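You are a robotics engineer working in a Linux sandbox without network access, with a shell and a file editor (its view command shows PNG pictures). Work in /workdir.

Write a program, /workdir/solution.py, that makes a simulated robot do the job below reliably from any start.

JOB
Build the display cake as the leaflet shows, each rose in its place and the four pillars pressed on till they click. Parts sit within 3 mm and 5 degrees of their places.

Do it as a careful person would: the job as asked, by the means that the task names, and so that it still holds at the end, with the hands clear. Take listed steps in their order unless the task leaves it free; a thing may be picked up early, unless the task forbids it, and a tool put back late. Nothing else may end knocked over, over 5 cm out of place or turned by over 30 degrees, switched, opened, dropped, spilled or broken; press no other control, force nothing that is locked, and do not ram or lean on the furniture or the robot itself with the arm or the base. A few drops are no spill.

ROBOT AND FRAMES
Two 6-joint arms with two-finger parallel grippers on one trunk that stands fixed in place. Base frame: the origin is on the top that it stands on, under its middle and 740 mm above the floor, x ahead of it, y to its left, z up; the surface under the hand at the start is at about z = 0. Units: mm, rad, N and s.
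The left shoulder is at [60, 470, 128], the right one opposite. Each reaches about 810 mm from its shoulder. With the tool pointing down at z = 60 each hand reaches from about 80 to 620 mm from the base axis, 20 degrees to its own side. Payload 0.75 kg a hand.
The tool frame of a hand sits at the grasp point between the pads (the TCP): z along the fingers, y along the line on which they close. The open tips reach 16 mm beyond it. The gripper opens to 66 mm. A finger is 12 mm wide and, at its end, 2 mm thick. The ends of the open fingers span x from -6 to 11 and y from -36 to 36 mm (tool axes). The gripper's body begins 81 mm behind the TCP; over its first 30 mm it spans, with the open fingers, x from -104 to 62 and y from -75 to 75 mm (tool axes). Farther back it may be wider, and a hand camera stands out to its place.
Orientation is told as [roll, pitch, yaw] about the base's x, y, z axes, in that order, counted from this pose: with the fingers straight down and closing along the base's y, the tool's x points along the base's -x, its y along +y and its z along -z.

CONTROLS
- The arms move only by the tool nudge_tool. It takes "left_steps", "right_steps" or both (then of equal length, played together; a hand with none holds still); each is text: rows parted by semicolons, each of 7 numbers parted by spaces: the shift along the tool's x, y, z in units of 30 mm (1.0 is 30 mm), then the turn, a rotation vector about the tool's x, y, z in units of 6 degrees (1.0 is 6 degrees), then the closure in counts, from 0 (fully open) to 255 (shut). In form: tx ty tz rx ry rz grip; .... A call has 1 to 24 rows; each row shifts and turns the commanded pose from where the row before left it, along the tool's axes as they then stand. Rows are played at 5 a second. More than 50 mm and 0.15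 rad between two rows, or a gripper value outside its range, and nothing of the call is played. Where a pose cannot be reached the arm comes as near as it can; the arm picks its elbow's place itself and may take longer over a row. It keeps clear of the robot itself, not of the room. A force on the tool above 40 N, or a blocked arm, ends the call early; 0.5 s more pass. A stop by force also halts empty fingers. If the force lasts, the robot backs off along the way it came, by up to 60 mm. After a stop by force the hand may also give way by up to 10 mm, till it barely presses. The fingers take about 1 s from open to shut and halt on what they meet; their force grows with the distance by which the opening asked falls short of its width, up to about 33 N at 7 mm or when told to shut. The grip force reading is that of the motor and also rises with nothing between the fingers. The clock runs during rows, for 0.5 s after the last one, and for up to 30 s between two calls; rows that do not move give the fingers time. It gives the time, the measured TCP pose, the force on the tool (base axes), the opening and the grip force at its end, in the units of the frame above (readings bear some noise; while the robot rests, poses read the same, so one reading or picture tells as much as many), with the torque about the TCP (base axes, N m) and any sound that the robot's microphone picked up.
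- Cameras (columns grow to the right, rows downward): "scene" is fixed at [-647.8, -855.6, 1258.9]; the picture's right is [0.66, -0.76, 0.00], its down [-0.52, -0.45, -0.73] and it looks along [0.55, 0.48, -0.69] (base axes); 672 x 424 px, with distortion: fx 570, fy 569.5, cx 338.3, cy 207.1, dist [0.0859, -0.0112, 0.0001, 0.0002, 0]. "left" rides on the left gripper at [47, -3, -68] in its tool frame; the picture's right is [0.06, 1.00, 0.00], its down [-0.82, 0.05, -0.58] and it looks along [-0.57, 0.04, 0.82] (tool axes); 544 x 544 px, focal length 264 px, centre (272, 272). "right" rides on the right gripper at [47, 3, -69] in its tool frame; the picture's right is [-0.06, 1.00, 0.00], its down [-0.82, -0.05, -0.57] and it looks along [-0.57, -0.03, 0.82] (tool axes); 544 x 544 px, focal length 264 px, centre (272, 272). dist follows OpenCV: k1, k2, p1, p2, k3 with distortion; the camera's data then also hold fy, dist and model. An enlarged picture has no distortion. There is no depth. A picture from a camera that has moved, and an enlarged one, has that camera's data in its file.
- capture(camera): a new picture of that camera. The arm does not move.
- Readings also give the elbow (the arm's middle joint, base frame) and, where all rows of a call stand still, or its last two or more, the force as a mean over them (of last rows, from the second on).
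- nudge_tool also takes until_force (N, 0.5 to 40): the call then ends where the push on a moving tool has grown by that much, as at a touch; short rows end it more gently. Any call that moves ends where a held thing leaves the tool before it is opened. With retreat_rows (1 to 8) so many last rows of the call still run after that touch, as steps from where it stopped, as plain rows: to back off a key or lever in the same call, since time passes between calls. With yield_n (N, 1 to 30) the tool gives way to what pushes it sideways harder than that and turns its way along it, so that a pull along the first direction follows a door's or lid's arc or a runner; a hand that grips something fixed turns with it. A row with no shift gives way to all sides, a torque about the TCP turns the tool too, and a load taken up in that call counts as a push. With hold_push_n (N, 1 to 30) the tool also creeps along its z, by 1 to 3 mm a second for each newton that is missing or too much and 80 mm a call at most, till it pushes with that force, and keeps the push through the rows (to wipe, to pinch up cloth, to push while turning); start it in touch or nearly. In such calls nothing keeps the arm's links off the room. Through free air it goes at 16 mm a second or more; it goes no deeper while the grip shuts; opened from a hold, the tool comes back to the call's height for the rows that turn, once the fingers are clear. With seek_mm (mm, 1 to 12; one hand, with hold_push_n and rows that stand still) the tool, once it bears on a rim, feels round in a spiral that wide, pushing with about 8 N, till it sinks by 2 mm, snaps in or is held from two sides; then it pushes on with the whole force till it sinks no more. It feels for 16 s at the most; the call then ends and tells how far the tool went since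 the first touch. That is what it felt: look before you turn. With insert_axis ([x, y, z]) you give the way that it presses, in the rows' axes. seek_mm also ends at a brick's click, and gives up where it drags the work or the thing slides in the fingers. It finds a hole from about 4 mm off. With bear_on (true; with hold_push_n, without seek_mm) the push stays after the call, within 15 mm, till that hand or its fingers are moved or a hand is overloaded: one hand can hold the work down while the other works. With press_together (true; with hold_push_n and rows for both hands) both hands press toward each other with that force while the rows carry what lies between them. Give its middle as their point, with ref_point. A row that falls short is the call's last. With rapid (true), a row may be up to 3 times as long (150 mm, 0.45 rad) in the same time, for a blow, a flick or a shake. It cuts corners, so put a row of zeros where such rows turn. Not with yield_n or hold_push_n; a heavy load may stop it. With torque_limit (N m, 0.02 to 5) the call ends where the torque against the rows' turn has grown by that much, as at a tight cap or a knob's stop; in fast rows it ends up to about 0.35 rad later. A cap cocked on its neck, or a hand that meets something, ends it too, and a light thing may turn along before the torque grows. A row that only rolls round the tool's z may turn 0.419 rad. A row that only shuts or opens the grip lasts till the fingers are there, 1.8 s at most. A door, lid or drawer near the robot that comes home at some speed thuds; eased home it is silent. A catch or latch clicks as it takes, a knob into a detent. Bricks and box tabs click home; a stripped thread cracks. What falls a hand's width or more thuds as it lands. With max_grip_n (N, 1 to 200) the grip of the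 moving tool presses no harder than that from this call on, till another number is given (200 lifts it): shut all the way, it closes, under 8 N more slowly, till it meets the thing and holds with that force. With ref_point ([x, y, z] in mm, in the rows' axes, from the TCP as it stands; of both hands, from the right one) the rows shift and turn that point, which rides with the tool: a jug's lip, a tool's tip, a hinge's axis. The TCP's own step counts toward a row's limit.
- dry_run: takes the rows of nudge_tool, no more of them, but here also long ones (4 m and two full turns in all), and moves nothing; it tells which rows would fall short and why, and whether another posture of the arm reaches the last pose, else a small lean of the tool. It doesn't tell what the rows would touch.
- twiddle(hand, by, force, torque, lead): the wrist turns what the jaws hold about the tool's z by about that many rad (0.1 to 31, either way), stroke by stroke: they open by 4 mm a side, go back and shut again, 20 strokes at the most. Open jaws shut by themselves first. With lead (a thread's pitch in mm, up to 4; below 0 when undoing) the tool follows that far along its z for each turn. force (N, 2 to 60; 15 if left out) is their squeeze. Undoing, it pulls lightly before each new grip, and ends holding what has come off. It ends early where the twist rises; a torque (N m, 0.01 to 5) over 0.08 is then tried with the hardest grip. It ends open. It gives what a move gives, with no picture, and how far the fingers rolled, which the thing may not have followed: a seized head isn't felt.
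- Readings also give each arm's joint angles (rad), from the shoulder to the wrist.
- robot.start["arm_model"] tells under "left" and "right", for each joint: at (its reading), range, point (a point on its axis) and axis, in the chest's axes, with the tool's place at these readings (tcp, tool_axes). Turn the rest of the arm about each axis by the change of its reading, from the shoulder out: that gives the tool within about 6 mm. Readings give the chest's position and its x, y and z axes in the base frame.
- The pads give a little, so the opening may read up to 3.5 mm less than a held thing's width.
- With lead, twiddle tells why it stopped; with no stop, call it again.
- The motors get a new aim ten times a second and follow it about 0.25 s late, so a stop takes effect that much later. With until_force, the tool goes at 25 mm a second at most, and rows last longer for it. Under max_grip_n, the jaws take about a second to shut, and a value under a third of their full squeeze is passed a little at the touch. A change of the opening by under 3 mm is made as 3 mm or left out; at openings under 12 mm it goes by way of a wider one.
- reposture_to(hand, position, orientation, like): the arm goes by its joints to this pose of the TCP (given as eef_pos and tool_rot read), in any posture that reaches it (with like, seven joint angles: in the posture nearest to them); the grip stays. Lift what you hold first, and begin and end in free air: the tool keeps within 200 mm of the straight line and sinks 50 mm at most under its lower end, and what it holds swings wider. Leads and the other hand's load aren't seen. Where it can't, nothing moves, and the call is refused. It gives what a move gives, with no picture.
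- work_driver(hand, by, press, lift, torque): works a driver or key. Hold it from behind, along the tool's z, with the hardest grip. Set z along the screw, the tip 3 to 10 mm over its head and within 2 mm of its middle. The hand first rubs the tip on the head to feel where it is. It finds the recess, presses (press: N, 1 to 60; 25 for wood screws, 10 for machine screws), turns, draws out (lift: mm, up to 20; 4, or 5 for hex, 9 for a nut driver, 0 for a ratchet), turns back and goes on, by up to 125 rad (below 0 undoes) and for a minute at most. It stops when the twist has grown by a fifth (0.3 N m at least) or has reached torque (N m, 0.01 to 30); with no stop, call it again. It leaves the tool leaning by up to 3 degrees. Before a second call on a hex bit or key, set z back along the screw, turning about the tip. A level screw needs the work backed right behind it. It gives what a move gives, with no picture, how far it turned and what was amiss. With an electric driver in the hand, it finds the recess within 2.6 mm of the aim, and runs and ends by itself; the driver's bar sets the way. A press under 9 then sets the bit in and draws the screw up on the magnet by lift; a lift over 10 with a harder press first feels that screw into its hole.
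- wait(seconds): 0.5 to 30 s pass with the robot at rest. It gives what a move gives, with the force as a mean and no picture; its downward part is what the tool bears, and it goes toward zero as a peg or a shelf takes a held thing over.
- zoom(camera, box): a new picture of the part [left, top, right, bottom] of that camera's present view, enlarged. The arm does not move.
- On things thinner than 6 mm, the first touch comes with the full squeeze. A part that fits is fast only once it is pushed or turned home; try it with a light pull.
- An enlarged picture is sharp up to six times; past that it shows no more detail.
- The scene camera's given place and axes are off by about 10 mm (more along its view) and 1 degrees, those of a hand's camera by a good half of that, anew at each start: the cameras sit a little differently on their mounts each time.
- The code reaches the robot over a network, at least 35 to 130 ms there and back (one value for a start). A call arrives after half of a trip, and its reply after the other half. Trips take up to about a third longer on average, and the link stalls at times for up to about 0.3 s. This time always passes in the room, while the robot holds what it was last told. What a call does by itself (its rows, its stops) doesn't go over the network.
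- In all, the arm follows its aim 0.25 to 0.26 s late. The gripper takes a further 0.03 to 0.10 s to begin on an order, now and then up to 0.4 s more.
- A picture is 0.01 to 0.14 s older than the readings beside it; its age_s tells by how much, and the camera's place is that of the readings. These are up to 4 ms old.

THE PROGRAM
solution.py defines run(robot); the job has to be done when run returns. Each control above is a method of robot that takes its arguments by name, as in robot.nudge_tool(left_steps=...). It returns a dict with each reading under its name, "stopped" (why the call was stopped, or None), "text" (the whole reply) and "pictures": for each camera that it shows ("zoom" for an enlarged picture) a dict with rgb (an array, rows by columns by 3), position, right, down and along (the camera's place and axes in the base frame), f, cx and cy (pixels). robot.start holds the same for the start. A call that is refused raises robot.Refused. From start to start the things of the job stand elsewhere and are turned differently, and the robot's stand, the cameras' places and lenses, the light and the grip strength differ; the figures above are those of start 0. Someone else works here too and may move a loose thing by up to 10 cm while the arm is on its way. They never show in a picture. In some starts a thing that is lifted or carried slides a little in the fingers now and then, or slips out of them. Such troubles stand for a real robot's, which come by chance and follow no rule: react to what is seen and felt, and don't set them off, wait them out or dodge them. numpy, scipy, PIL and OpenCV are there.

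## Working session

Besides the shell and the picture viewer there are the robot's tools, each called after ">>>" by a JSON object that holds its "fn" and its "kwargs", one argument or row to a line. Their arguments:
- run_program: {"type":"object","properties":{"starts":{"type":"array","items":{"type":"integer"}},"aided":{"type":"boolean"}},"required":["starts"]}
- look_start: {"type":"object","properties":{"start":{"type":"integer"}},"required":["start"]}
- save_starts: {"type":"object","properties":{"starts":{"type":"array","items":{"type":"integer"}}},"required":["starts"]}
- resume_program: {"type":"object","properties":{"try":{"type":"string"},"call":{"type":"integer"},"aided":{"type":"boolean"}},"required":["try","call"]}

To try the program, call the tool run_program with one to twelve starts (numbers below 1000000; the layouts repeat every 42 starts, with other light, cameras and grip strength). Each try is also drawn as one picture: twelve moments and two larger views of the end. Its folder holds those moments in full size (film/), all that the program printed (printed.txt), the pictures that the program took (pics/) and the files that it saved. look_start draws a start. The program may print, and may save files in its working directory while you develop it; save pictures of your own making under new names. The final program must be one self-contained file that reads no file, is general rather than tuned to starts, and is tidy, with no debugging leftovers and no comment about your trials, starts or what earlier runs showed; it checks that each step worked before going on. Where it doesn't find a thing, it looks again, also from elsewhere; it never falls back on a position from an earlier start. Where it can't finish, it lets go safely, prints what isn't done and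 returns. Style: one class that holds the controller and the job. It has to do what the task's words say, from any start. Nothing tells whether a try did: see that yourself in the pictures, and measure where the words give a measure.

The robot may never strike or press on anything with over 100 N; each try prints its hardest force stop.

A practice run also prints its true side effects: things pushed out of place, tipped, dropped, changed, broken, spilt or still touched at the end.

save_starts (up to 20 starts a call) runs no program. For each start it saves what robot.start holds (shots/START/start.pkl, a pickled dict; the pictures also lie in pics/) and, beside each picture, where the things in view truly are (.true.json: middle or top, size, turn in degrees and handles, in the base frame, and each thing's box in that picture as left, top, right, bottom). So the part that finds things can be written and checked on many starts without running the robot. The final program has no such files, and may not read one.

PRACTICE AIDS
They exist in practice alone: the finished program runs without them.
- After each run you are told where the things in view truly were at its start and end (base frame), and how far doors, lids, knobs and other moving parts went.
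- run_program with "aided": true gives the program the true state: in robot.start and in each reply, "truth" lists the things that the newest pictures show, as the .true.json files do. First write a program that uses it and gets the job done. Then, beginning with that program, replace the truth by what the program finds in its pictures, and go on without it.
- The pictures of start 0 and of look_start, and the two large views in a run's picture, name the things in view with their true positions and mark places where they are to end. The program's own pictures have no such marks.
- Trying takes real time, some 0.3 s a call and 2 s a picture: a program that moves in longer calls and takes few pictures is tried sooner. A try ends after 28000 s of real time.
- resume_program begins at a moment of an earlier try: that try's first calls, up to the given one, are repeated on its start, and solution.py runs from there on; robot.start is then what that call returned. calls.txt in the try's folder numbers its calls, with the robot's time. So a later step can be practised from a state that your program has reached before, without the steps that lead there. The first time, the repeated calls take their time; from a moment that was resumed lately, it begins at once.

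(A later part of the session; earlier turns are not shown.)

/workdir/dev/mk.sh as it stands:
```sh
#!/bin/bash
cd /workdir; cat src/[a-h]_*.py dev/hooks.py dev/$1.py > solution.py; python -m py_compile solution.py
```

```bash
cd /workdir && cat src/g_handling.py
```

```text
    # --- finding a part

    def near_hand(self, point):
        return "left" if point[Y] > -40 else "right"

    def inspect(self, item):
        """Looks closely at a loose thing from two sides and finds it afresh; None if it isn't there."""
        point, level = middle_of(item.shape, item.pose), carry(item.pose, corners(item.shape))[:, Z].min()
        hand, views = self.near_hand(point), []
        self.park(OTHER[hand])
        for elevation in ((68, 86), (38, 54)):
            across = azimuth_of(point - views[0].pose[:3, 3]) if views else None
            if self.take_viewpoint(hand, point, (200, 250), elevation, across=across, clear=30, skip=[item]):
                views.append(self.look(hand, point, 200 + span_of(item.shape) / 2))
        self.forget([item])
        if level < 30:
            self.review(views)
        weak = [other for other in self.loose(item.kind) if other.score < 0.7 and self.showing(views, other)]
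        self.forget(weak)
        if self.missing(item.kind):
            points = [np.r_[point[:2], level + rise] for rise in (0, 12, 24)]
            self.adopt(weak + self.spot_near(views, item.kind, points))
        ways = [(length(middle_of(other.shape, other.pose) - point), other) for other in self.loose(item.kind)]
        found = min(ways + [(30, None)], key=lambda way: way[0])[1]
        if found:
            found.is_sure = True
        return found

    def search_table(self, point):
        """Looks over the table, first round a point, until no thing is missing."""
        places = [(x, y) for x in (140, 300, 480) for y in (-440, -220, 0, 220, 420)]
        for x, y in [point[:2]] + sorted(places, key=lambda place: length(place - point[:2])):
            if not any(self.missing(kind) for kind in LOOSE):
                break
            hand = self.near_hand((x, y))
            self.park(OTHER[hand])
            view = self.overview(hand, x, y)
            if view:
                self.review([view])

    def take_stock(self):
        """Searches the table for missing things and has a closer look at doubtful ones."""
        for _ in range(12):
            self.search_table(self.last_point)
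            doubtful = [item for item in self.loose() if not item.is_sure]
            if not doubtful:
                break
            self.inspect(doubtful[0])

    def search_on(self, kind, bases, points):
        """Looks for a missing part on top of some things that stand together, and at some points over them."""
        spots, views = np.stack(grid(*[np.arange(-3, 4) * span_of(SHAPES[kind]) * 0.9] * 2, [0]), 1), []
        for item in filter(lambda item: item.kind in TOPS, bases):
            height, radius = TOPS[item.kind]
            points = points + list(carry(item.pose, spots[length(spots) < radius] + (0, 0, height)))
        middle = np.r_[bases[0].pose[:2, 3], np.max(points, 0)[Z]]
        for hand in HANDS if bases is self.built else [self.near_hand(middle)] * 2:
            self.park(OTHER[hand])
            for elevation in ((60, 80), (30, 45)):
                if self.take_viewpoint(hand, middle, (260, 320), elevation, clear=80, skip=bases):
                    views.append(self.look(hand, middle, 340))
        self.adopt(self.spot_in_block(views, kind) or self.spot_near(views, kind, points))

    def locate(self, kind, seat):
        """The loose part of a kind that is easiest to bring to a seat, freshly measured, or None."""
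        if self.missing(kind) and length((self.last_point - self.cake.pose[:3, 3])[:2]) < 170:
            self.search_on(kind, self.built, [seat[:3, 3]])
        self.take_stock()
        for bases, points in [(self.built, [seat[:3, 3]])] + [([item], []) for item in self.loose(*TOPS)]:
            if self.missing(kind):
                self.search_on(kind, bases, points)
        items = self.loose(kind)
        if len(items) > 1:
            moves = [self.direct_move(item, item.pose, seat) for item in items]
            items = [items[np.argmin([(move.cost if move else 50) - (item.pose[Z, 3] > 50) * 100
                                      for item, move in zip(items, moves)])]]
        if not items:
            return None
        self.last_point = items[0].pose[:3, 3]
        item = self.inspect(items[0])
        if item:
            self.take_stock()
        return item if among(item, self.things) else None

    # --- choosing a grip

    def grip_costs(self, hand, tools, opening, lift, skip=(), least=1.5):
        """How awkward it is to grip a part with the tool at these poses, and to lift it from there."""
        options = dict(opening=opening, skip=skip, least=least)
        costs = self.strain(hand, tools, **options)
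        free = np.isfinite(costs)
        if free.any():
            costs[free] += 0.5 * self.strain(hand, shift(z=lift) @ tools[free], **options)
            for tool, penalty in self.barred[hand]:
                costs[free] += 1 / (1 / penalty + (apart(tool, tools[free], 50) / 20) ** 4)
        return costs

    def takes(self, item, source, is_final):
        """The best ways to pick a part up from a pose, for each hand and family of grips."""
        found, is_near = [], shoulder_distance(self.cake.pose[:3, 3]) < EASY_REACH
        for hand, family in itertools.product(HANDS, HANDLING[item.kind].grips):
            if (is_final and not family.is_final) or (is_near and family.is_weak):
                continue
            costs = family.costs[:, None] + self.grip_costs(hand, source @ family.tools, family.opening, LIFT, [item])
            ways = [way for way in np.argsort(costs.min(1))[:16] if np.isfinite(costs[way].min())]
            if ways:
                found.append(Record(hand=hand, family=family, tools=family.tools[ways], costs=costs[ways].min(1),
                                    grips=family.tools[ways, costs[ways].argmin(1)], is_final=is_final))
        return found

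    def best_move(self, item, takes, target):
        """Of these ways to pick a part up, the best one to bring it to a pose; or None."""
        moves, lift = [], HANDLING[item.kind].depth + HOVER
        for take in takes:
            costs = self.grip_costs(take.hand, target @ take.tools, take.family.opening, lift, [item])
            costs += take.costs[:, None]
            way, spin = np.unravel_index(costs.argmin(), costs.shape)
            moves.append(Record(hand=take.hand, family=take.family, grip=take.grips[way], is_final=take.is_final,
                                target=target @ take.tools[way, spin] @ inverse(take.grips[way]), cost=costs.min()))
        return min((move for move in moves if move.cost < 50), key=lambda move: move.cost, default=None)

    def direct_move(self, item, source, seat):
        return self.best_move(item, self.takes(item, source, True), seat)

    def free_poses(self, item, tilt, count):
        """Some random poses in which a part rests at a tilt on the table, clear of all other things."""
        rests, balls = resting(item.kind, tilt), shape_balls(item.shape)
        poses = shift(*self.random.uniform((120, -420), (480, 420), (count, 2)).T) @ self.random.choice(rests, count)
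        return poses[np.min(self.thing_gaps(carry(poses, balls[:, :3]), balls[:, 3], [item]), 0) >= FAR]

    def detour(self, item, seat):
        """A move to a free place on the table from which the part can be brought to its seat.

        Where there is none, any move will do that brings the part nearer to the middle; else None.
        """
        takes, moves = self.takes(item, item.pose, False), []
        if not takes:
            return None
        for tilt in HANDLING[item.kind].rests:
            for pose in sorted(self.free_poses(item, tilt, 500), key=lambda pose: pose[Y, 3] * item.pose[Y, 3] < 0):
                second = self.direct_move(item, pose, seat)
                first = second and self.best_move(item, takes, pose)
                if first:
                    first.cost += second.cost
                    moves.append(first)
                if len(moves) == 5:
                    return min(moves, key=lambda move: move.cost)
        if moves:
            return min(moves, key=lambda move: move.cost)
        poses = np.vstack([self.free_poses(item, tilt, 200) for tilt in LOOSE[item.kind].tilts])
        moves = (self.best_move(item, takes, pose) for pose in sorted(poses, key=lambda pose: abs(pose[Y, 3])))
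        return next(filter(None, moves), None)

    def plan(self, item, seat):
        """The next move for a part: straight to its seat, or first to a better pose on the table."""
        for _ in range(12):
            move = self.direct_move(item, item.pose, seat) or self.detour(item, seat)
            if not move:
                break
            self.park(OTHER[move.hand])
            self.grip(move.hand, move.family.opening)
            tool = item.pose @ move.grip
            if self.permits(move.hand, shift(z=[150, LIFT, -1.5]) @ tool):
                return move
            self.barred[move.hand].append((tool, 1000))
        return None

    # --- picking up and putting down

    def slides(self, item):
        """The ways in which a part is free to slide, each with a cost that is low if it ends clear and near an arm."""
        points, found = carry(item.pose, shape_balls(item.shape)[:, :3]), []
        for way in turn(Z, np.array(COARSE) * DEG)[:, :3, X] * LIFT:
            swept = points + np.linspace(0, 1, 6)[:, None, None] * way
            gaps = np.array(self.thing_gaps(swept, np.zeros(len(points)), [item]) + [np.full(6, FAR)])
            if np.all(gaps >= np.minimum(gaps[:, :1], 0) - 1) and self.on_table(swept[-1]).all():
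                beyond = max(shoulder_distance(swept[-1].mean(0)) - EASY_REACH, 0)
                found.append((way, np.sum(FAR - gaps[:, -1]) / 10 + beyond / 5))
        return found

    def drag_near(self, item):
        """Draws the top tier nearer by its wall, where it stands too far out to be lifted; tells whether it tried."""
        if item.kind != "top tier" or item.pose[Z, 3] > 5 or shoulder_distance(item.pose[:3, 3]) < EASY_REACH:
            return False
        moves = []
        for (way, cost), hand, family in itertools.product(self.slides(item), HANDS, DRAG_GRIPS):
            costs = family.costs[:, None] + sum(self.grip_costs(hand, pose @ family.tools, family.opening, LIFT, [item])
                                                for pose in (item.pose, shift(*way) @ item.pose))
            grip = family.tools[np.unravel_index(costs.argmin(), costs.shape)]
            moves.append(Record(cost=cost + costs.min(), hand=hand, family=family, grip=grip, way=way))
        move = min(moves, key=lambda move: move.cost, default=None)
        if not move or move.cost > 100:
            return False
        self.barred[move.hand].append((item.pose @ move.grip, 5))
        self.park(OTHER[move.hand])
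        self.grip(move.hand, move.family.opening)
        if self.pick(item, move, move.way):
            self.let_go(move.hand)
        return True

    def push_clear(self, item):
        """Pushes a part that can't be gripped away from its neighbours, with the shut fingertips."""
        points, middle = carry(item.pose, shape_balls(item.shape)[:, :3]), middle_of(item.shape, item.pose)
        pushes = []
        for (way, cost), hand in itertools.product(self.slides(item), HANDS):
            tip = middle + (np.min((points - middle) @ unit(way)) - 8) * unit(way)
            toward, lean, roll = self.random.uniform(0, (360, 55, 360), (200, 3)).T * DEG
            tools = (shift(*tip[:2], points[:, Z].min() + 9) @ turn(Z, toward) @ turn(Y, lean) @ turn(Z, roll)
                     @ DOWN @ shift(z=-16))
            costs = self.grip_costs(hand, tools, 1, LIFT) + self.grip_costs(hand, shift(*way) @ tools, 1, LIFT, [item])
            pushes.append(Record(cost=cost + costs.min(), hand=hand, tool=tools[costs.argmin()], way=way))
        push = min(pushes, key=lambda push: push.cost, default=None)
        if not push or push.cost > 100:
            return
        hand, above = push.hand, shift(z=LIFT) @ push.tool
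        self.barred[hand].append((push.tool, 5))
        self.park(OTHER[hand])
        self.grip(hand, 0, 15)
        if self.travel(hand, above):
            if self.settle(hand, above, 3) and self.settle(hand, push.tool, 1.5):
                self.steer(hand, shift(*push.way) @ push.tool, 6)
            self.steer(hand, shift(z=LIFT) @ self.tool(hand))
        self.grip(hand, FULL_OPENING)

    def holds(self, hand):
        """Whether the fingers are still about as far apart as the held part is wide."""
        return -5 < self.opening[hand] - self.held[hand].family.width < 7

    def pick(self, item, move, way=(0, 0, LIFT)):
        """Grips a part and lifts it, or takes it another short way; tells whether it was gripped."""
        hand, middle = move.hand, middle_of(item.shape, item.pose)
        above = shift(z=LIFT) @ item.pose @ move.grip
        if not (self.travel(hand, above) and self.settle(hand, above, 3)):
            return False
        view = self.mask(self.look(hand, middle, 2 * span_of(item.shape)), middle, [item])
        fit = judge([view], item.kind, item.pose, (3, 3, 0.5, 0.01, 0.01, 0.05))
        if fit.score < 0.5:
            return False
        item.pose = fit.pose
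        tool = item.pose @ move.grip
        stages = ((22, 2.5), (8, 1.5), (0, 0.8))
        if not all(self.settle(hand, shift(z=height) @ tool, within) for height, within in stages):
            self.steer(hand, above)
            return False
        self.grip(hand, 0, HANDLING[item.kind].squeeze)
        self.held[hand] = Record(kind=item.kind, shape=item.shape, family=move.family,
                                 pose=inverse(self.tool(hand)) @ item.pose)
        self.forget([item])
        if not self.holds(hand):
            self.let_go(hand)
            return False
        self.steer(hand, shift(*way) @ tool)
        return True

    def measure_in_hand(self, hand):
        """Finds how the part sits in the fingers, from the hand's own camera; tells whether it is there."""
        held = self.held[hand]
        if not self.holds(hand):
            return False
        view = self.look(hand, middle_of(held.shape, self.tool(hand) @ held.pose), 2 * span_of(held.shape))
        view, tool, fits = self.mask(view, skip=[held, *self.things]), self.tool(hand), []
        for angle in (0, 15, -15, 30, -30):
            fits.append(fit_pose([view], held.shape, tool @ turn(Y, angle * DEG) @ held.pose,
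                                 (2, 2, 2, 0.1, 0.1, 0.1), (5, 3, 2, 1, 0.7)))
            if fits[-1][1] > 0.7:
                break
        pose, quality = max(fits, key=lambda fit: fit[1])
        if quality > 0.4:
            held.pose = inverse(tool) @ pose
        return quality > 0.4

    def let_go(self, hand):
        """Opens the fingers and lifts them clear; returns the part where it then should be."""
        held, tool = self.held[hand], self.tool(hand)
        self.held[hand] = None
        self.grip(hand, held.family.opening)
        self.steer(hand, shift(z=LIFT) @ tool)
        item = thing(held.kind, tool @ held.pose)
        self.things.append(item)
        return item

    def lower(self, hand, goal, heights):
        """Lowers the held part through these heights over a pose until it bears; returns the height reached."""
        held, trim = self.held[hand], self.trim[hand]
        for height in heights:
            is_free = self.steer(hand, shift(z=height) @ goal @ inverse(held.pose))
            reached = (self.tool(hand) @ held.pose - goal)[Z, 3]
            bears = reached - height > (1.5 if self.force[hand][Z] > 7 else 6)
            if bears or not (is_free and self.holds(hand)):
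                break
        if is_free:
            self.trim[hand] = trim
        return reached

    def put_down(self, hand, pose):
        """Lays the held part on the table at a pose, if it can be brought there."""
        held = self.held[hand]
        if not (self.measure_in_hand(hand) and self.travel(hand, shift(z=LIFT) @ pose @ inverse(held.pose))):
            return
        self.measure_in_hand(hand)
        if all(self.settle(hand, shift(z=height) @ pose @ inverse(held.pose), 1.5) for height in (20, 7)):
            self.lower(hand, pose, (3, 1, 0))
            self.last_point = self.let_go(hand).pose[:3, 3]

    def give_up(self, hand):
        """Frees a hand: a part that it still holds is laid on a free place of the table."""
        for _ in range(6):
            if not (self.held[hand] and self.holds(hand)):
                break
            self.park(OTHER[hand])
            pose = self.free_place(hand)
            if pose is not None:
                self.put_down(hand, pose)
        if self.held[hand]:
            self.last_point = self.tool(hand)[:3, 3]
            self.forget([self.let_go(hand)])

    def free_place(self, hand):
        """A pose on the table, clear of all things, in which the held part can be put down; or None."""
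        held, handling = self.held[hand], HANDLING[self.held[hand].kind]
        for tilt in handling.rests + LOOSE[held.kind].tilts:
            poses = self.free_poses(held, tilt, 200)[:, None] @ turn(Z, np.arange(0, 360, handling.period) * DEG)
            poses = poses.reshape(-1, 4, 4)
            costs = self.grip_costs(hand, poses @ inverse(held.pose), held.family.opening, LIFT, least=0.5)
            if np.isfinite(costs).any():
                return poses[costs.argmin()]
        return None

    # --- fitting a part

    def move_cake(self, pose):
        moved = standing(pose) @ inverse(self.cake.pose)
        for item in self.built:
            item.pose = moved @ item.pose

    def follow_cake(self):
        """Draws the hands back and finds the cake again, since someone has moved it."""
        views = []
        for hand in HANDS:
            self.park(hand)
        for hand in HANDS:
            views.append(self.overview(hand, *self.cake.pose[:2, 3]))
            self.park(hand)
        views = [self.mask(view, skip=self.things) for view in views if view]
        if views:
            pose, quality = trace_cake(views, merged(self.built, self.cake.pose), self.cake.pose)
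            if quality > 0.5:
                self.move_cake(pose)

    def register(self, views):
        """Finds the cake, with all that is on it, in views and corrects their poses by it.

        Where the views show that it is gone, it is looked for, and False is returned.
        """
        shape = merged(self.built, self.cake.pose)
        masked = [self.mask(view, self.cake.pose[:3, 3] + (0, 0, PLATE_TOP), self.built) for view in views]
        if sum(len(outline_points(view, shape, self.cake.pose)[0]) for view in masked) < 30:
            return True
        pose, quality = fit_pose(masked, shape, self.cake.pose, (2, 2, 0.01, 1e-4, 1e-4, 0.003), (4, 3, 2, 1))
        if quality < 0.4:
            self.follow_cake()
            return False
        self.move_cake(pose)
        for view, clear in zip(views, masked):
            seen, _ = fit_pose([clear], shape, self.cake.pose, (0.6, 0.6, 0.6, 0.003, 0.003, 0.003), (1.5, 1, 0.6))
            view.pose = self.cake.pose @ inverse(seen) @ view.pose
        return True

    def measure_over_cake(self, hands, item, pose):
        """A part's pose over the cake as the hands' cameras see it, and the fit's quality."""
        middle = middle_of(item.shape, pose)
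        aim = (middle + np.r_[pose[:2, 3], PLATE_TOP]) / 2
        views = [self.look(hand, aim, 150 + middle[Z] - PLATE_TOP) for hand in hands]
        if not self.register(views):
            return pose, 0.0
        masked = [self.mask(view, middle, [item]) for view in views]
        spread = (2, 2, 2, 0.06, 0.06, 0.06)
        if item.kind == "upper plate" and pose[Z, 3] > PLATE_TOP + PILLAR_HEIGHT + 1:
            pose = turned_to_pins(masked, fit_pose(masked, item.shape[:2], pose, spread, (4, 2, 1))[0])
        return fit_pose(masked, item.shape, pose, spread, (4, 2, 1, 0.6))

    def measure_held(self, hand, hands):
        """Measures the held part over the cake; returns how far off it was thought to be (infinite: not seen)."""
        self.rest(1.0)
        held, tool = self.held[hand], self.tool(hand)
        pose, quality = self.measure_over_cake(hands, held, tool @ held.pose)
        if quality < 0.45:
            return np.inf
        held.pose, before = inverse(tool) @ pose, held.pose
        return apart(before, held.pose, 30)

    def handiest_turn(self, hand, place):
        """Of the turns in which the held part fits a place, the one that suits the arm best; or None.

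        Once the part is over the cake, it is turned only for a clear gain.
        """
        held, handling = self.held[hand], HANDLING[self.held[hand].kind]
        places = place @ turn(Z, np.arange(0, 360, handling.period) * DEG)
        tools = self.cake.pose @ places @ inverse(held.pose)
        costs = self.grip_costs(hand, tools, held.family.opening, handling.depth + HOVER / 2, least=-0.5)
        costs[0] -= length((tools[0] - self.tool(hand))[:2, 3]) < 40
        return places[costs.argmin()] if np.isfinite(costs.min()) else None

    def watch(self, hand, place):
        """Brings the other hand's camera to where it sees the held part from the side, and measures the part.

        Returns the hands whose cameras see it, or None.
        """
        held, handling = self.held[hand], HANDLING[self.held[hand].kind]
        self.measure_in_hand(hand)
        if not (self.holds(hand) and self.register([self.look(hand, carry(self.cake.pose, [place[:3, 3]])[0], 250)])):
            return None
        seat = self.cake.pose @ place
        tool = seat @ inverse(held.pose)
        self.claim[hand] = list(self.joints_for(hand, shift(z=[-10, 15, LIFT + 10]) @ tool))
        is_there = self.take_viewpoint(OTHER[hand], seat[:3, 3] + (0, 0, handling.depth + 8), (150, 240),
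                                       handling.watch, across=azimuth_of((tool @ self.eye(hand))[:3, Z]), clear=25,
                                       skip=self.known(*TOPS))
        self.claim[hand] = None
        if is_there:
            self.measure_held(hand, HANDS)
            return HANDS
        return None if held.kind == "upper plate" else [hand]

    def fit_part(self, hand, place):
        """Fits the held part to a place (in the cake's frame); returns the hands that see it there, or None.

        When it has missed its seat repeatedly, the aim is varied a little.
        """
        held, hands = self.held[hand], None
        depth = HANDLING[held.kind].depth

        def hover(height):
            return shift(*aside, depth + height) @ self.cake.pose @ place @ inverse(held.pose)

        if not self.measure_in_hand(hand):
            return None
        for attempt in range(9):
            aside = self.random.uniform(-1.5, 1.5, 2) * (attempt > 3)
            place = self.handiest_turn(hand, place) if self.holds(hand) else None
            if place is None:
                break
            if not hands or apart(self.tool(hand), hover(14), 120) > 40:
                self.park(OTHER[hand])
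                is_over = any(self.holds(hand) and self.travel(hand, hover(height)) for height in (HOVER, HOVER / 2))
                hands = self.watch(hand, place) if is_over else None
            elif (self.settle(hand, hover(12), 2) and self.measure_held(hand, hands) < 6
                  and self.settle(hand, hover(5), 1) and self.measure_held(hand, hands) < 2.5
                  and self.settle(hand, hover(3), 0.6) and self.insert(hand, hands, place, aside)):
                return hands
            else:
                self.settle(hand, shift(z=max(hover(14)[Z, 3] - self.tool(hand)[Z, 3], 0)) @ self.tool(hand), 3)
        return None

    def insert(self, hand, hands, place, aside):
        """Lowers the held part into its seat, presses a pillar home, and tells whether the part sits."""
        held, clicks = self.held[hand], self.clicks
        depth = HANDLING[held.kind].depth
        reached = self.lower(hand, shift(*aside) @ self.cake.pose @ place, np.r_[depth - 1.5:1:-3, 0, 0])
        is_in = reached < depth - 4 and self.holds(hand)
        if held.kind == "pillar":
            return self.clicks > clicks or (is_in and self.press(hand))
        return (is_in and np.isfinite(self.measure_held(hand, hands))
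                and self.sits(self.tool(hand) @ held.pose, place, held.kind, 1.5))

    def press(self, hand):
        """Presses the held part straight down, harder and harder, until it clicks; then eases off."""
        start, clicks = self.joints[hand] + self.trim[hand], self.clicks
        foot = self.tool(hand) @ self.held[hand].pose
        nearby = self.tool(hand, self.joints[hand] + np.eye(6) * 1e-3) @ self.held[hand].pose
        levers = (foot - nearby)[:, Z, 3] * 1e3
        for force in range(3, 28, 3):
            goal = start + force * levers / JOINT_STIFFNESS + JOINT_FRICTION * np.tanh(levers / 30)
            is_free = self.play(hand, np.linspace(self.command[hand], goal, 3)[1:])
            has_slid = (foot - self.tool(hand) @ self.held[hand].pose)[Z, 3] > 6
            if self.clicks > clicks or has_slid or not is_free:
                break
        self.drive(hand, self.joints[hand], 10)
        return self.clicks > clicks

    def sits(self, pose, place, kind, slack=1.0):
        """Whether a part at this pose is in its place.

        A rose's petals tell its lean only roughly; its socket holds it upright once its middle is in place.
        """
        seat, period = self.cake.pose @ place, HANDLING[kind].period
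        off, way = inverse(seat) @ pose, middle_of(SHAPES[kind], pose) - middle_of(SHAPES[kind], seat)
        turned = abs((heading(off) / DEG + period / 2) % period - period / 2) if period > 15 else 0
        most = 8.0 if kind.endswith("rose") else 3.5 * slack
        return length(way) < 2.2 * slack and max(tilt_of(off), turned) < most
```

```bash
cd /workdir && cat src/h_job.py src/z_run.py; cat dev/hooks.py
```

```text
    # --- the job

    def add(self, kind, place):
        """Puts a part of a kind in its place (in the cake's frame); tells whether it sits there."""
        item, self.barred, self.knocks = None, {hand: [] for hand in HANDS}, 0
        for _ in range(14):
            if self.knocks > 2:
                break
            seat = self.cake.pose @ place
            item = item or self.locate(kind, seat)
            move = item and self.plan(item, seat)
            is_held = move and self.pick(item, move)
            if item and not move and not self.drag_near(item):
                self.push_clear(item)
            if move and not is_held:
                self.barred[move.hand].append((item.pose @ move.grip, 2))
            item = hands = None
            if not is_held:
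                continue
            if move.is_final:
                hands = self.fit_part(move.hand, place)
            else:
                self.put_down(move.hand, move.target)
            if not hands:
                if self.held[move.hand] and self.holds(move.hand):
                    self.barred[move.hand].append((move.target @ move.grip, 1))
                self.give_up(move.hand)
                continue
            item = self.let_go(move.hand)
            item.pose, quality = self.measure_over_cake(hands, item, item.pose)
            if kind == "pillar":  # Its click has told that it is home.
                item.pose, quality = self.cake.pose @ place, 1.0
            if quality > 0.45 and self.sits(item.pose, place, kind):
                self.built.append(item)
                return True
            if quality <= 0.45:
                self.forget([item])
                item, self.last_point = None, seat[:3, 3]
        return False

    def over(self, height):
        """A place over the part that was fitted last, at a height of the cake."""
        return shift(*(inverse(self.cake.pose) @ self.built[-1].pose)[:2, 3], height)

    def steps(self, order):
        """The leaflet's steps: which part goes where, in the cake's frame."""
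        yield "red rose", shift(z=PLATE_TOP - STEM)
        for kind, socket in zip(order, SOCKETS):
            yield kind, shift(*socket, TIER_TOP + 0.75 - STEM)
        for peg in sorted(PEGS, key=lambda peg: -length(carry(self.cake.pose, [(*peg, 0)])[0] - SHOULDER["right"])):
            yield "pillar", shift(*peg, PLATE_TOP)
        yield "upper plate", shift(z=PLATE_TOP + PILLAR_HEIGHT - PIN)
        yield "top tier", self.over(PLATE_TOP + PILLAR_HEIGHT + UPPER_PLATE)
        yield "topper", self.over(PLATE_TOP + PILLAR_HEIGHT + UPPER_PLATE + TOP_TIER - PLUG)

    def build(self):
        """Does the job, step by step; returns what kept it from finishing, or None."""
        if not self.prepare():
            return "the bottom tier wasn't found"
        if not any(self.survey() for _ in range(3)):
            return "the leaflet wasn't found"
        order = self.read_leaflet()
        if not order:
            return "the leaflet couldn't be read"
        for kind, place in self.steps(order):
            if not self.add(kind, place):
                return f"the {kind} couldn't be found or put in its place"
        return None

    def run(self):
        """Builds the cake, then frees the hands, draws them back and tells what isn't done."""
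        try:
            trouble = self.build()
        except Exception as error:  # Whatever has gone wrong, the hands still have to let go safely.
            trouble = f"the work broke off with {error!r}"
        for hand in HANDS:
            self.give_up(hand)
            self.park(hand)
        fitted = [item.kind for item in self.built]
        left = ", ".join(kind for kind in HANDLING if fitted.count(kind) < LOOSE[kind].count)
        print(f"Not done, since {trouble}. Still to be fitted: {left}." if trouble else "The cake is built.")


def run(robot):
    CakeBuilder(robot).run()


# ======================= development hooks
import pickle, time, traceback, os
np.set_printoptions(precision=2,suppress=True,linewidth=220)
def brief(pose):
    z=pose[:3,Z]; return '%s tilt %.1f az %.0f head %.1f'%(np.round(pose[:3,3],1),np.arccos(np.clip(z[2],-1,1))/DEG,np.arctan2(z[1],z[0])/DEG,heading(pose)/DEG)
def tw(p): return np.round(untwist(p)*[1,1,1,57.3,57.3,57.3],1)
def traced(name,show=lambda s,r,*a,**k:r,pre=None):
    def f(s,*a,**k):
        if pre: s.log('>',name,pre(s,*a,**k))
        t=time.process_time(); r=getattr(CakeBuilder,name)(s,*a,**k); t=time.process_time()-t
        s.log(name,show(s,r,*a,**k),'(%.0fs cpu)'%t if t>5 else ''); return r
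    return f
LASTQ=[0]; _fit_pose=fit_pose
def fit_pose(*a,**k):
    r=_fit_pose(*a,**k); LASTQ[0]=r[1]; return r
class Dev(CakeBuilder):
    def __init__(s,robot,load=None):
        s.lf=open('log.txt','w'); s.nv=0; s.ncall=-1; os.makedirs('views',exist_ok=True); s.trace=[]
        if load:
            state,start=pickle.load(open(load,'rb')); s.claim=dict.fromkeys(HANDS); s.lens={h:start['pictures'][h] for h in HANDS}
            s.built=[state['cake']]; s.clicks=s.knocks=0; vars(s).update(state); s.robot=robot; s.ncall-=1; s.note(robot.start)
            for t in s.things+[h for h in s.held.values() if h]:
                if t.kind in SHAPES: t.shape=SHAPES[t.kind]
                vars(t).setdefault('is_sure',True); vars(t).setdefault('score',1)
        else:
            robot.start["pictures"]=robot.start.get("pictures") or pickle.load(open("/workdir/shots/0/start.pkl","rb"))["pictures"]
            for h in HANDS: robot.start["pictures"].setdefault(h,pickle.load(open("/workdir/shots/0/start.pkl","rb"))["pictures"][h])
            super().__init__(robot)
        s.t0=time.time()
    def log(s,*a):
        print('[%d %.0f v%d]'%(s.ncall,s.reply['clock'],s.nv),*a,file=s.lf); s.lf.flush()
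    def note(s,reply):
        super().note(reply); s.ncall+=1
        if hasattr(s,'command'): s.trace.append((s.ncall,dict(s.command),dict(s.joints),{k:v for k,v in reply.items() if k!='pictures'}))
        lines=[l for l in reply['text'].split('\n') if not l.startswith(('left_','right_','chest','clock')) and 'joints allow' not in l]
        if 'passed its limit' in reply['text'] and s.ncall>0 and not globals().get('TOUGH'): s.log(lines); raise RuntimeError('force stop')
        if reply.get('stopped') or any(w in reply['text'] for w in ('out of reach','sound','click','thud','heard')): s.log('NOTE',reply.get('stopped'),lines)
    def look(s,hand,point=None,width=None):
        v=super().look(hand,point,width); s.ncall+=1; v.id=s.nv; s.nv+=1
        d=dict(vars(v)); d['rgb']=np.round(v.rgb/s.balance[hand]).astype(np.uint8); d['balance']=s.balance[hand]; d['state']=s.state()
        pickle.dump(d,open('views/%03d.pkl'%v.id,'wb')); return v
    def state(s):
        d={k:v for k,v in vars(s).items() if k not in('robot','lf','reply','trace')}
        d['lens']={h:{**l,'rgb':np.zeros((len(l['rgb']),0))} for h,l in s.lens.items()}; return d
    def save(s,name): pickle.dump((s.state(),{'pictures':s.state()['lens']}),open(name+'.pkl','wb')); s.log('SAVED',name)
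    def sight_cake(s,view,sightings):
        r=super().sight_cake(view,sightings); s.sightings=sightings
        if not r: s.log('cake not seen',view.hand)
        else: sightings[-1].id=view.id
        return r
    def travel(s,hand,tool):
        ok=super().travel(hand,tool)
        if not ok: s.log('travel failed',hand,tool[:3,3])
        return ok
    def report_cal(s):
        top=shift(z=PLATE_TOP)
        for h in HANDS:
            r=np.array([untwist(inverse(s.cake.pose@top)@s.tool(h,x.joints)@s.eye(h)@x.cake@top) for x in s.sightings if x.hand==h])
            e=s.errors[h]; s.log(h,len(r),'rms',np.sqrt((r**2).mean(0))*[1,1,1,1e3,1e3,1e3],'off',e[:6]/DEG,'cam',e[11:14],e[14:]/DEG)
        s.log('cake',brief(s.cake.pose))
    def report_things(s):
        for t in s.known(*LOOSE,'leaflet'): s.log('  ',t.kind,np.round(middle_of(t.shape,t.pose)),brief(t.pose))
    def prepare(s):
        r=super().prepare(); s.log('prepare',r,'misfit',s.misfit); s.report_cal(); s.save('cal'); return r
    def survey(s):
        r=super().survey(); s.log('survey',r,s.table.ravel()); s.report_things(); s.save('survey'); return r
    def add(s,kind,place):
        n=len(s.built); s.save('step%d'%n); s.log('=====',kind); s.place=place; r=super().add(kind,place); s.log('add',kind,r); return r
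    def review(s,views):
        before=s.loose(); super().review(views)
        for t in before:
            if not among(t,s.things): s.log('  lost',t.kind,brief(t.pose))
        for t in s.loose():
            if not among(t,before): s.log('  found',t.kind,brief(t.pose))
    def spot_near(s,views,kind,points):
        t=time.process_time(); r=super().spot_near(views,kind,points)
        s.log('spot_near',kind,len(views),len(points),[(brief(f.pose),round(f.score,2)) for f in sorted(r,key=lambda f:-f.score)[:2]],'%.0fs'%(time.process_time()-t)); return r
    read_leaflet=traced('read_leaflet'); follow_cake=traced('follow_cake',lambda s,r:brief(s.cake.pose),lambda s:brief(s.cake.pose))
    inspect=traced('inspect',lambda s,r,i:r and brief(r.pose))
    plan=traced('plan',lambda s,r,*a:r and (r.hand,r.is_final,float(r.family.width),float(r.family.opening),float(round(r.cost,2)),'grip',brief(r.grip),'target',brief(r.target)))
    drag_near=traced('drag_near',pre=lambda s,i:brief(i.pose)); pick=traced('pick',lambda s,r,i,m,*a:(r,s.opening[m.hand],s.reply[m.hand+'_gripper_force']))
    watch=traced('watch'); push_clear=traced('push_clear',pre=lambda s,i:brief(i.pose))
    lower=traced('lower',lambda s,r,h,seat,*a:(float(round(r,1)),tw(inverse(seat)@s.tool(h)@s.held[h].pose),s.force[h]))
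    def press(s,hand):
        s.pressing=True; r=super().press(hand); s.pressing=False; s.log('press',r); return r
    def play(s,hand,path,**o):
        r=super().play(hand,path,**o)
        if getattr(s,'pressing',0):
            off=inverse(s.cake.pose@s.place)@s.tool(hand)@s.held[hand].pose
            s.log('   pressing',np.round(off[:3,3],1),'lean',np.round(off[:2,Z]/DEG,1),s.force[hand],np.round((s.command[hand]-s.joints[hand])*1e3),s.opening[hand])
        return r
    def permits(s,hand,tools):
        r=super().permits(hand,tools); s.ncall+=1
        if not r: s.log('not permitted',hand,brief(tools[-1]))
        return r
    fit_part=traced('fit_part'); put_down=traced('put_down',pre=lambda s,h,p:brief(p)); insert=traced('insert')
    def give_up(s,hand):
        if s.held[hand]:
            s.log('GIVE UP',hand,s.opening[hand]); s.nfail=getattr(s,'nfail',0)+1
            if s.nfail>globals().get('PATIENCE',2): raise RuntimeError('too many')
        super().give_up(hand)
    def handiest_turn(s,hand,place):
        r=super().handiest_turn(hand,place)
        if r is None or not np.allclose(r,place): s.log('turn changed',None if r is None else round(heading(inverse(place)@r)/DEG))
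        return r
    def measure_in_hand(s,hand):
        p=s.held[hand].pose; r=super().measure_in_hand(hand); s.log('in hand',r,'%.2f'%LASTQ[0],'moved',tw(inverse(p)@s.held[hand].pose),'open',s.opening[hand]); return r
    def measure_over_cake(s,hands,item,pose):
        cake=s.cake.pose; r=super().measure_over_cake(hands,item,pose); off=inverse(s.cake.pose@s.place)@r[0]
        s.log('over cake q=%.2f'%r[1],'at',np.round(off[:3,3],1),'lean',np.round(off[:2,Z]/DEG,1),'head %.1f'%(heading(off)/DEG),'surprise',tw(inverse(pose)@r[0]),'cake moved',tw(inverse(cake)@s.cake.pose)[[0,1,5]]); return r
def run(robot):
    c=Dev(robot,globals().get('LOAD'))
    try: experiment(c)
    except Exception: c.log(traceback.format_exc()); print(traceback.format_exc()[-600:])
    c.log('real time',time.time()-c.t0,'cpu',time.process_time()); pickle.dump(c.trace,open('trace.pkl','wb')); c.save('end')
```

```bash
cd /workdir && dev/mk.sh x12 && tail -5 solution.py
```

```text
    except Exception: c.log(traceback.format_exc()); print(traceback.format_exc()[-600:])
    c.log('real time',time.time()-c.t0,'cpu',time.process_time()); pickle.dump(c.trace,open('trace.pkl','wb')); c.save('end')
PATIENCE=40; TOUGH=True
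def experiment(c):
    c.run()
```

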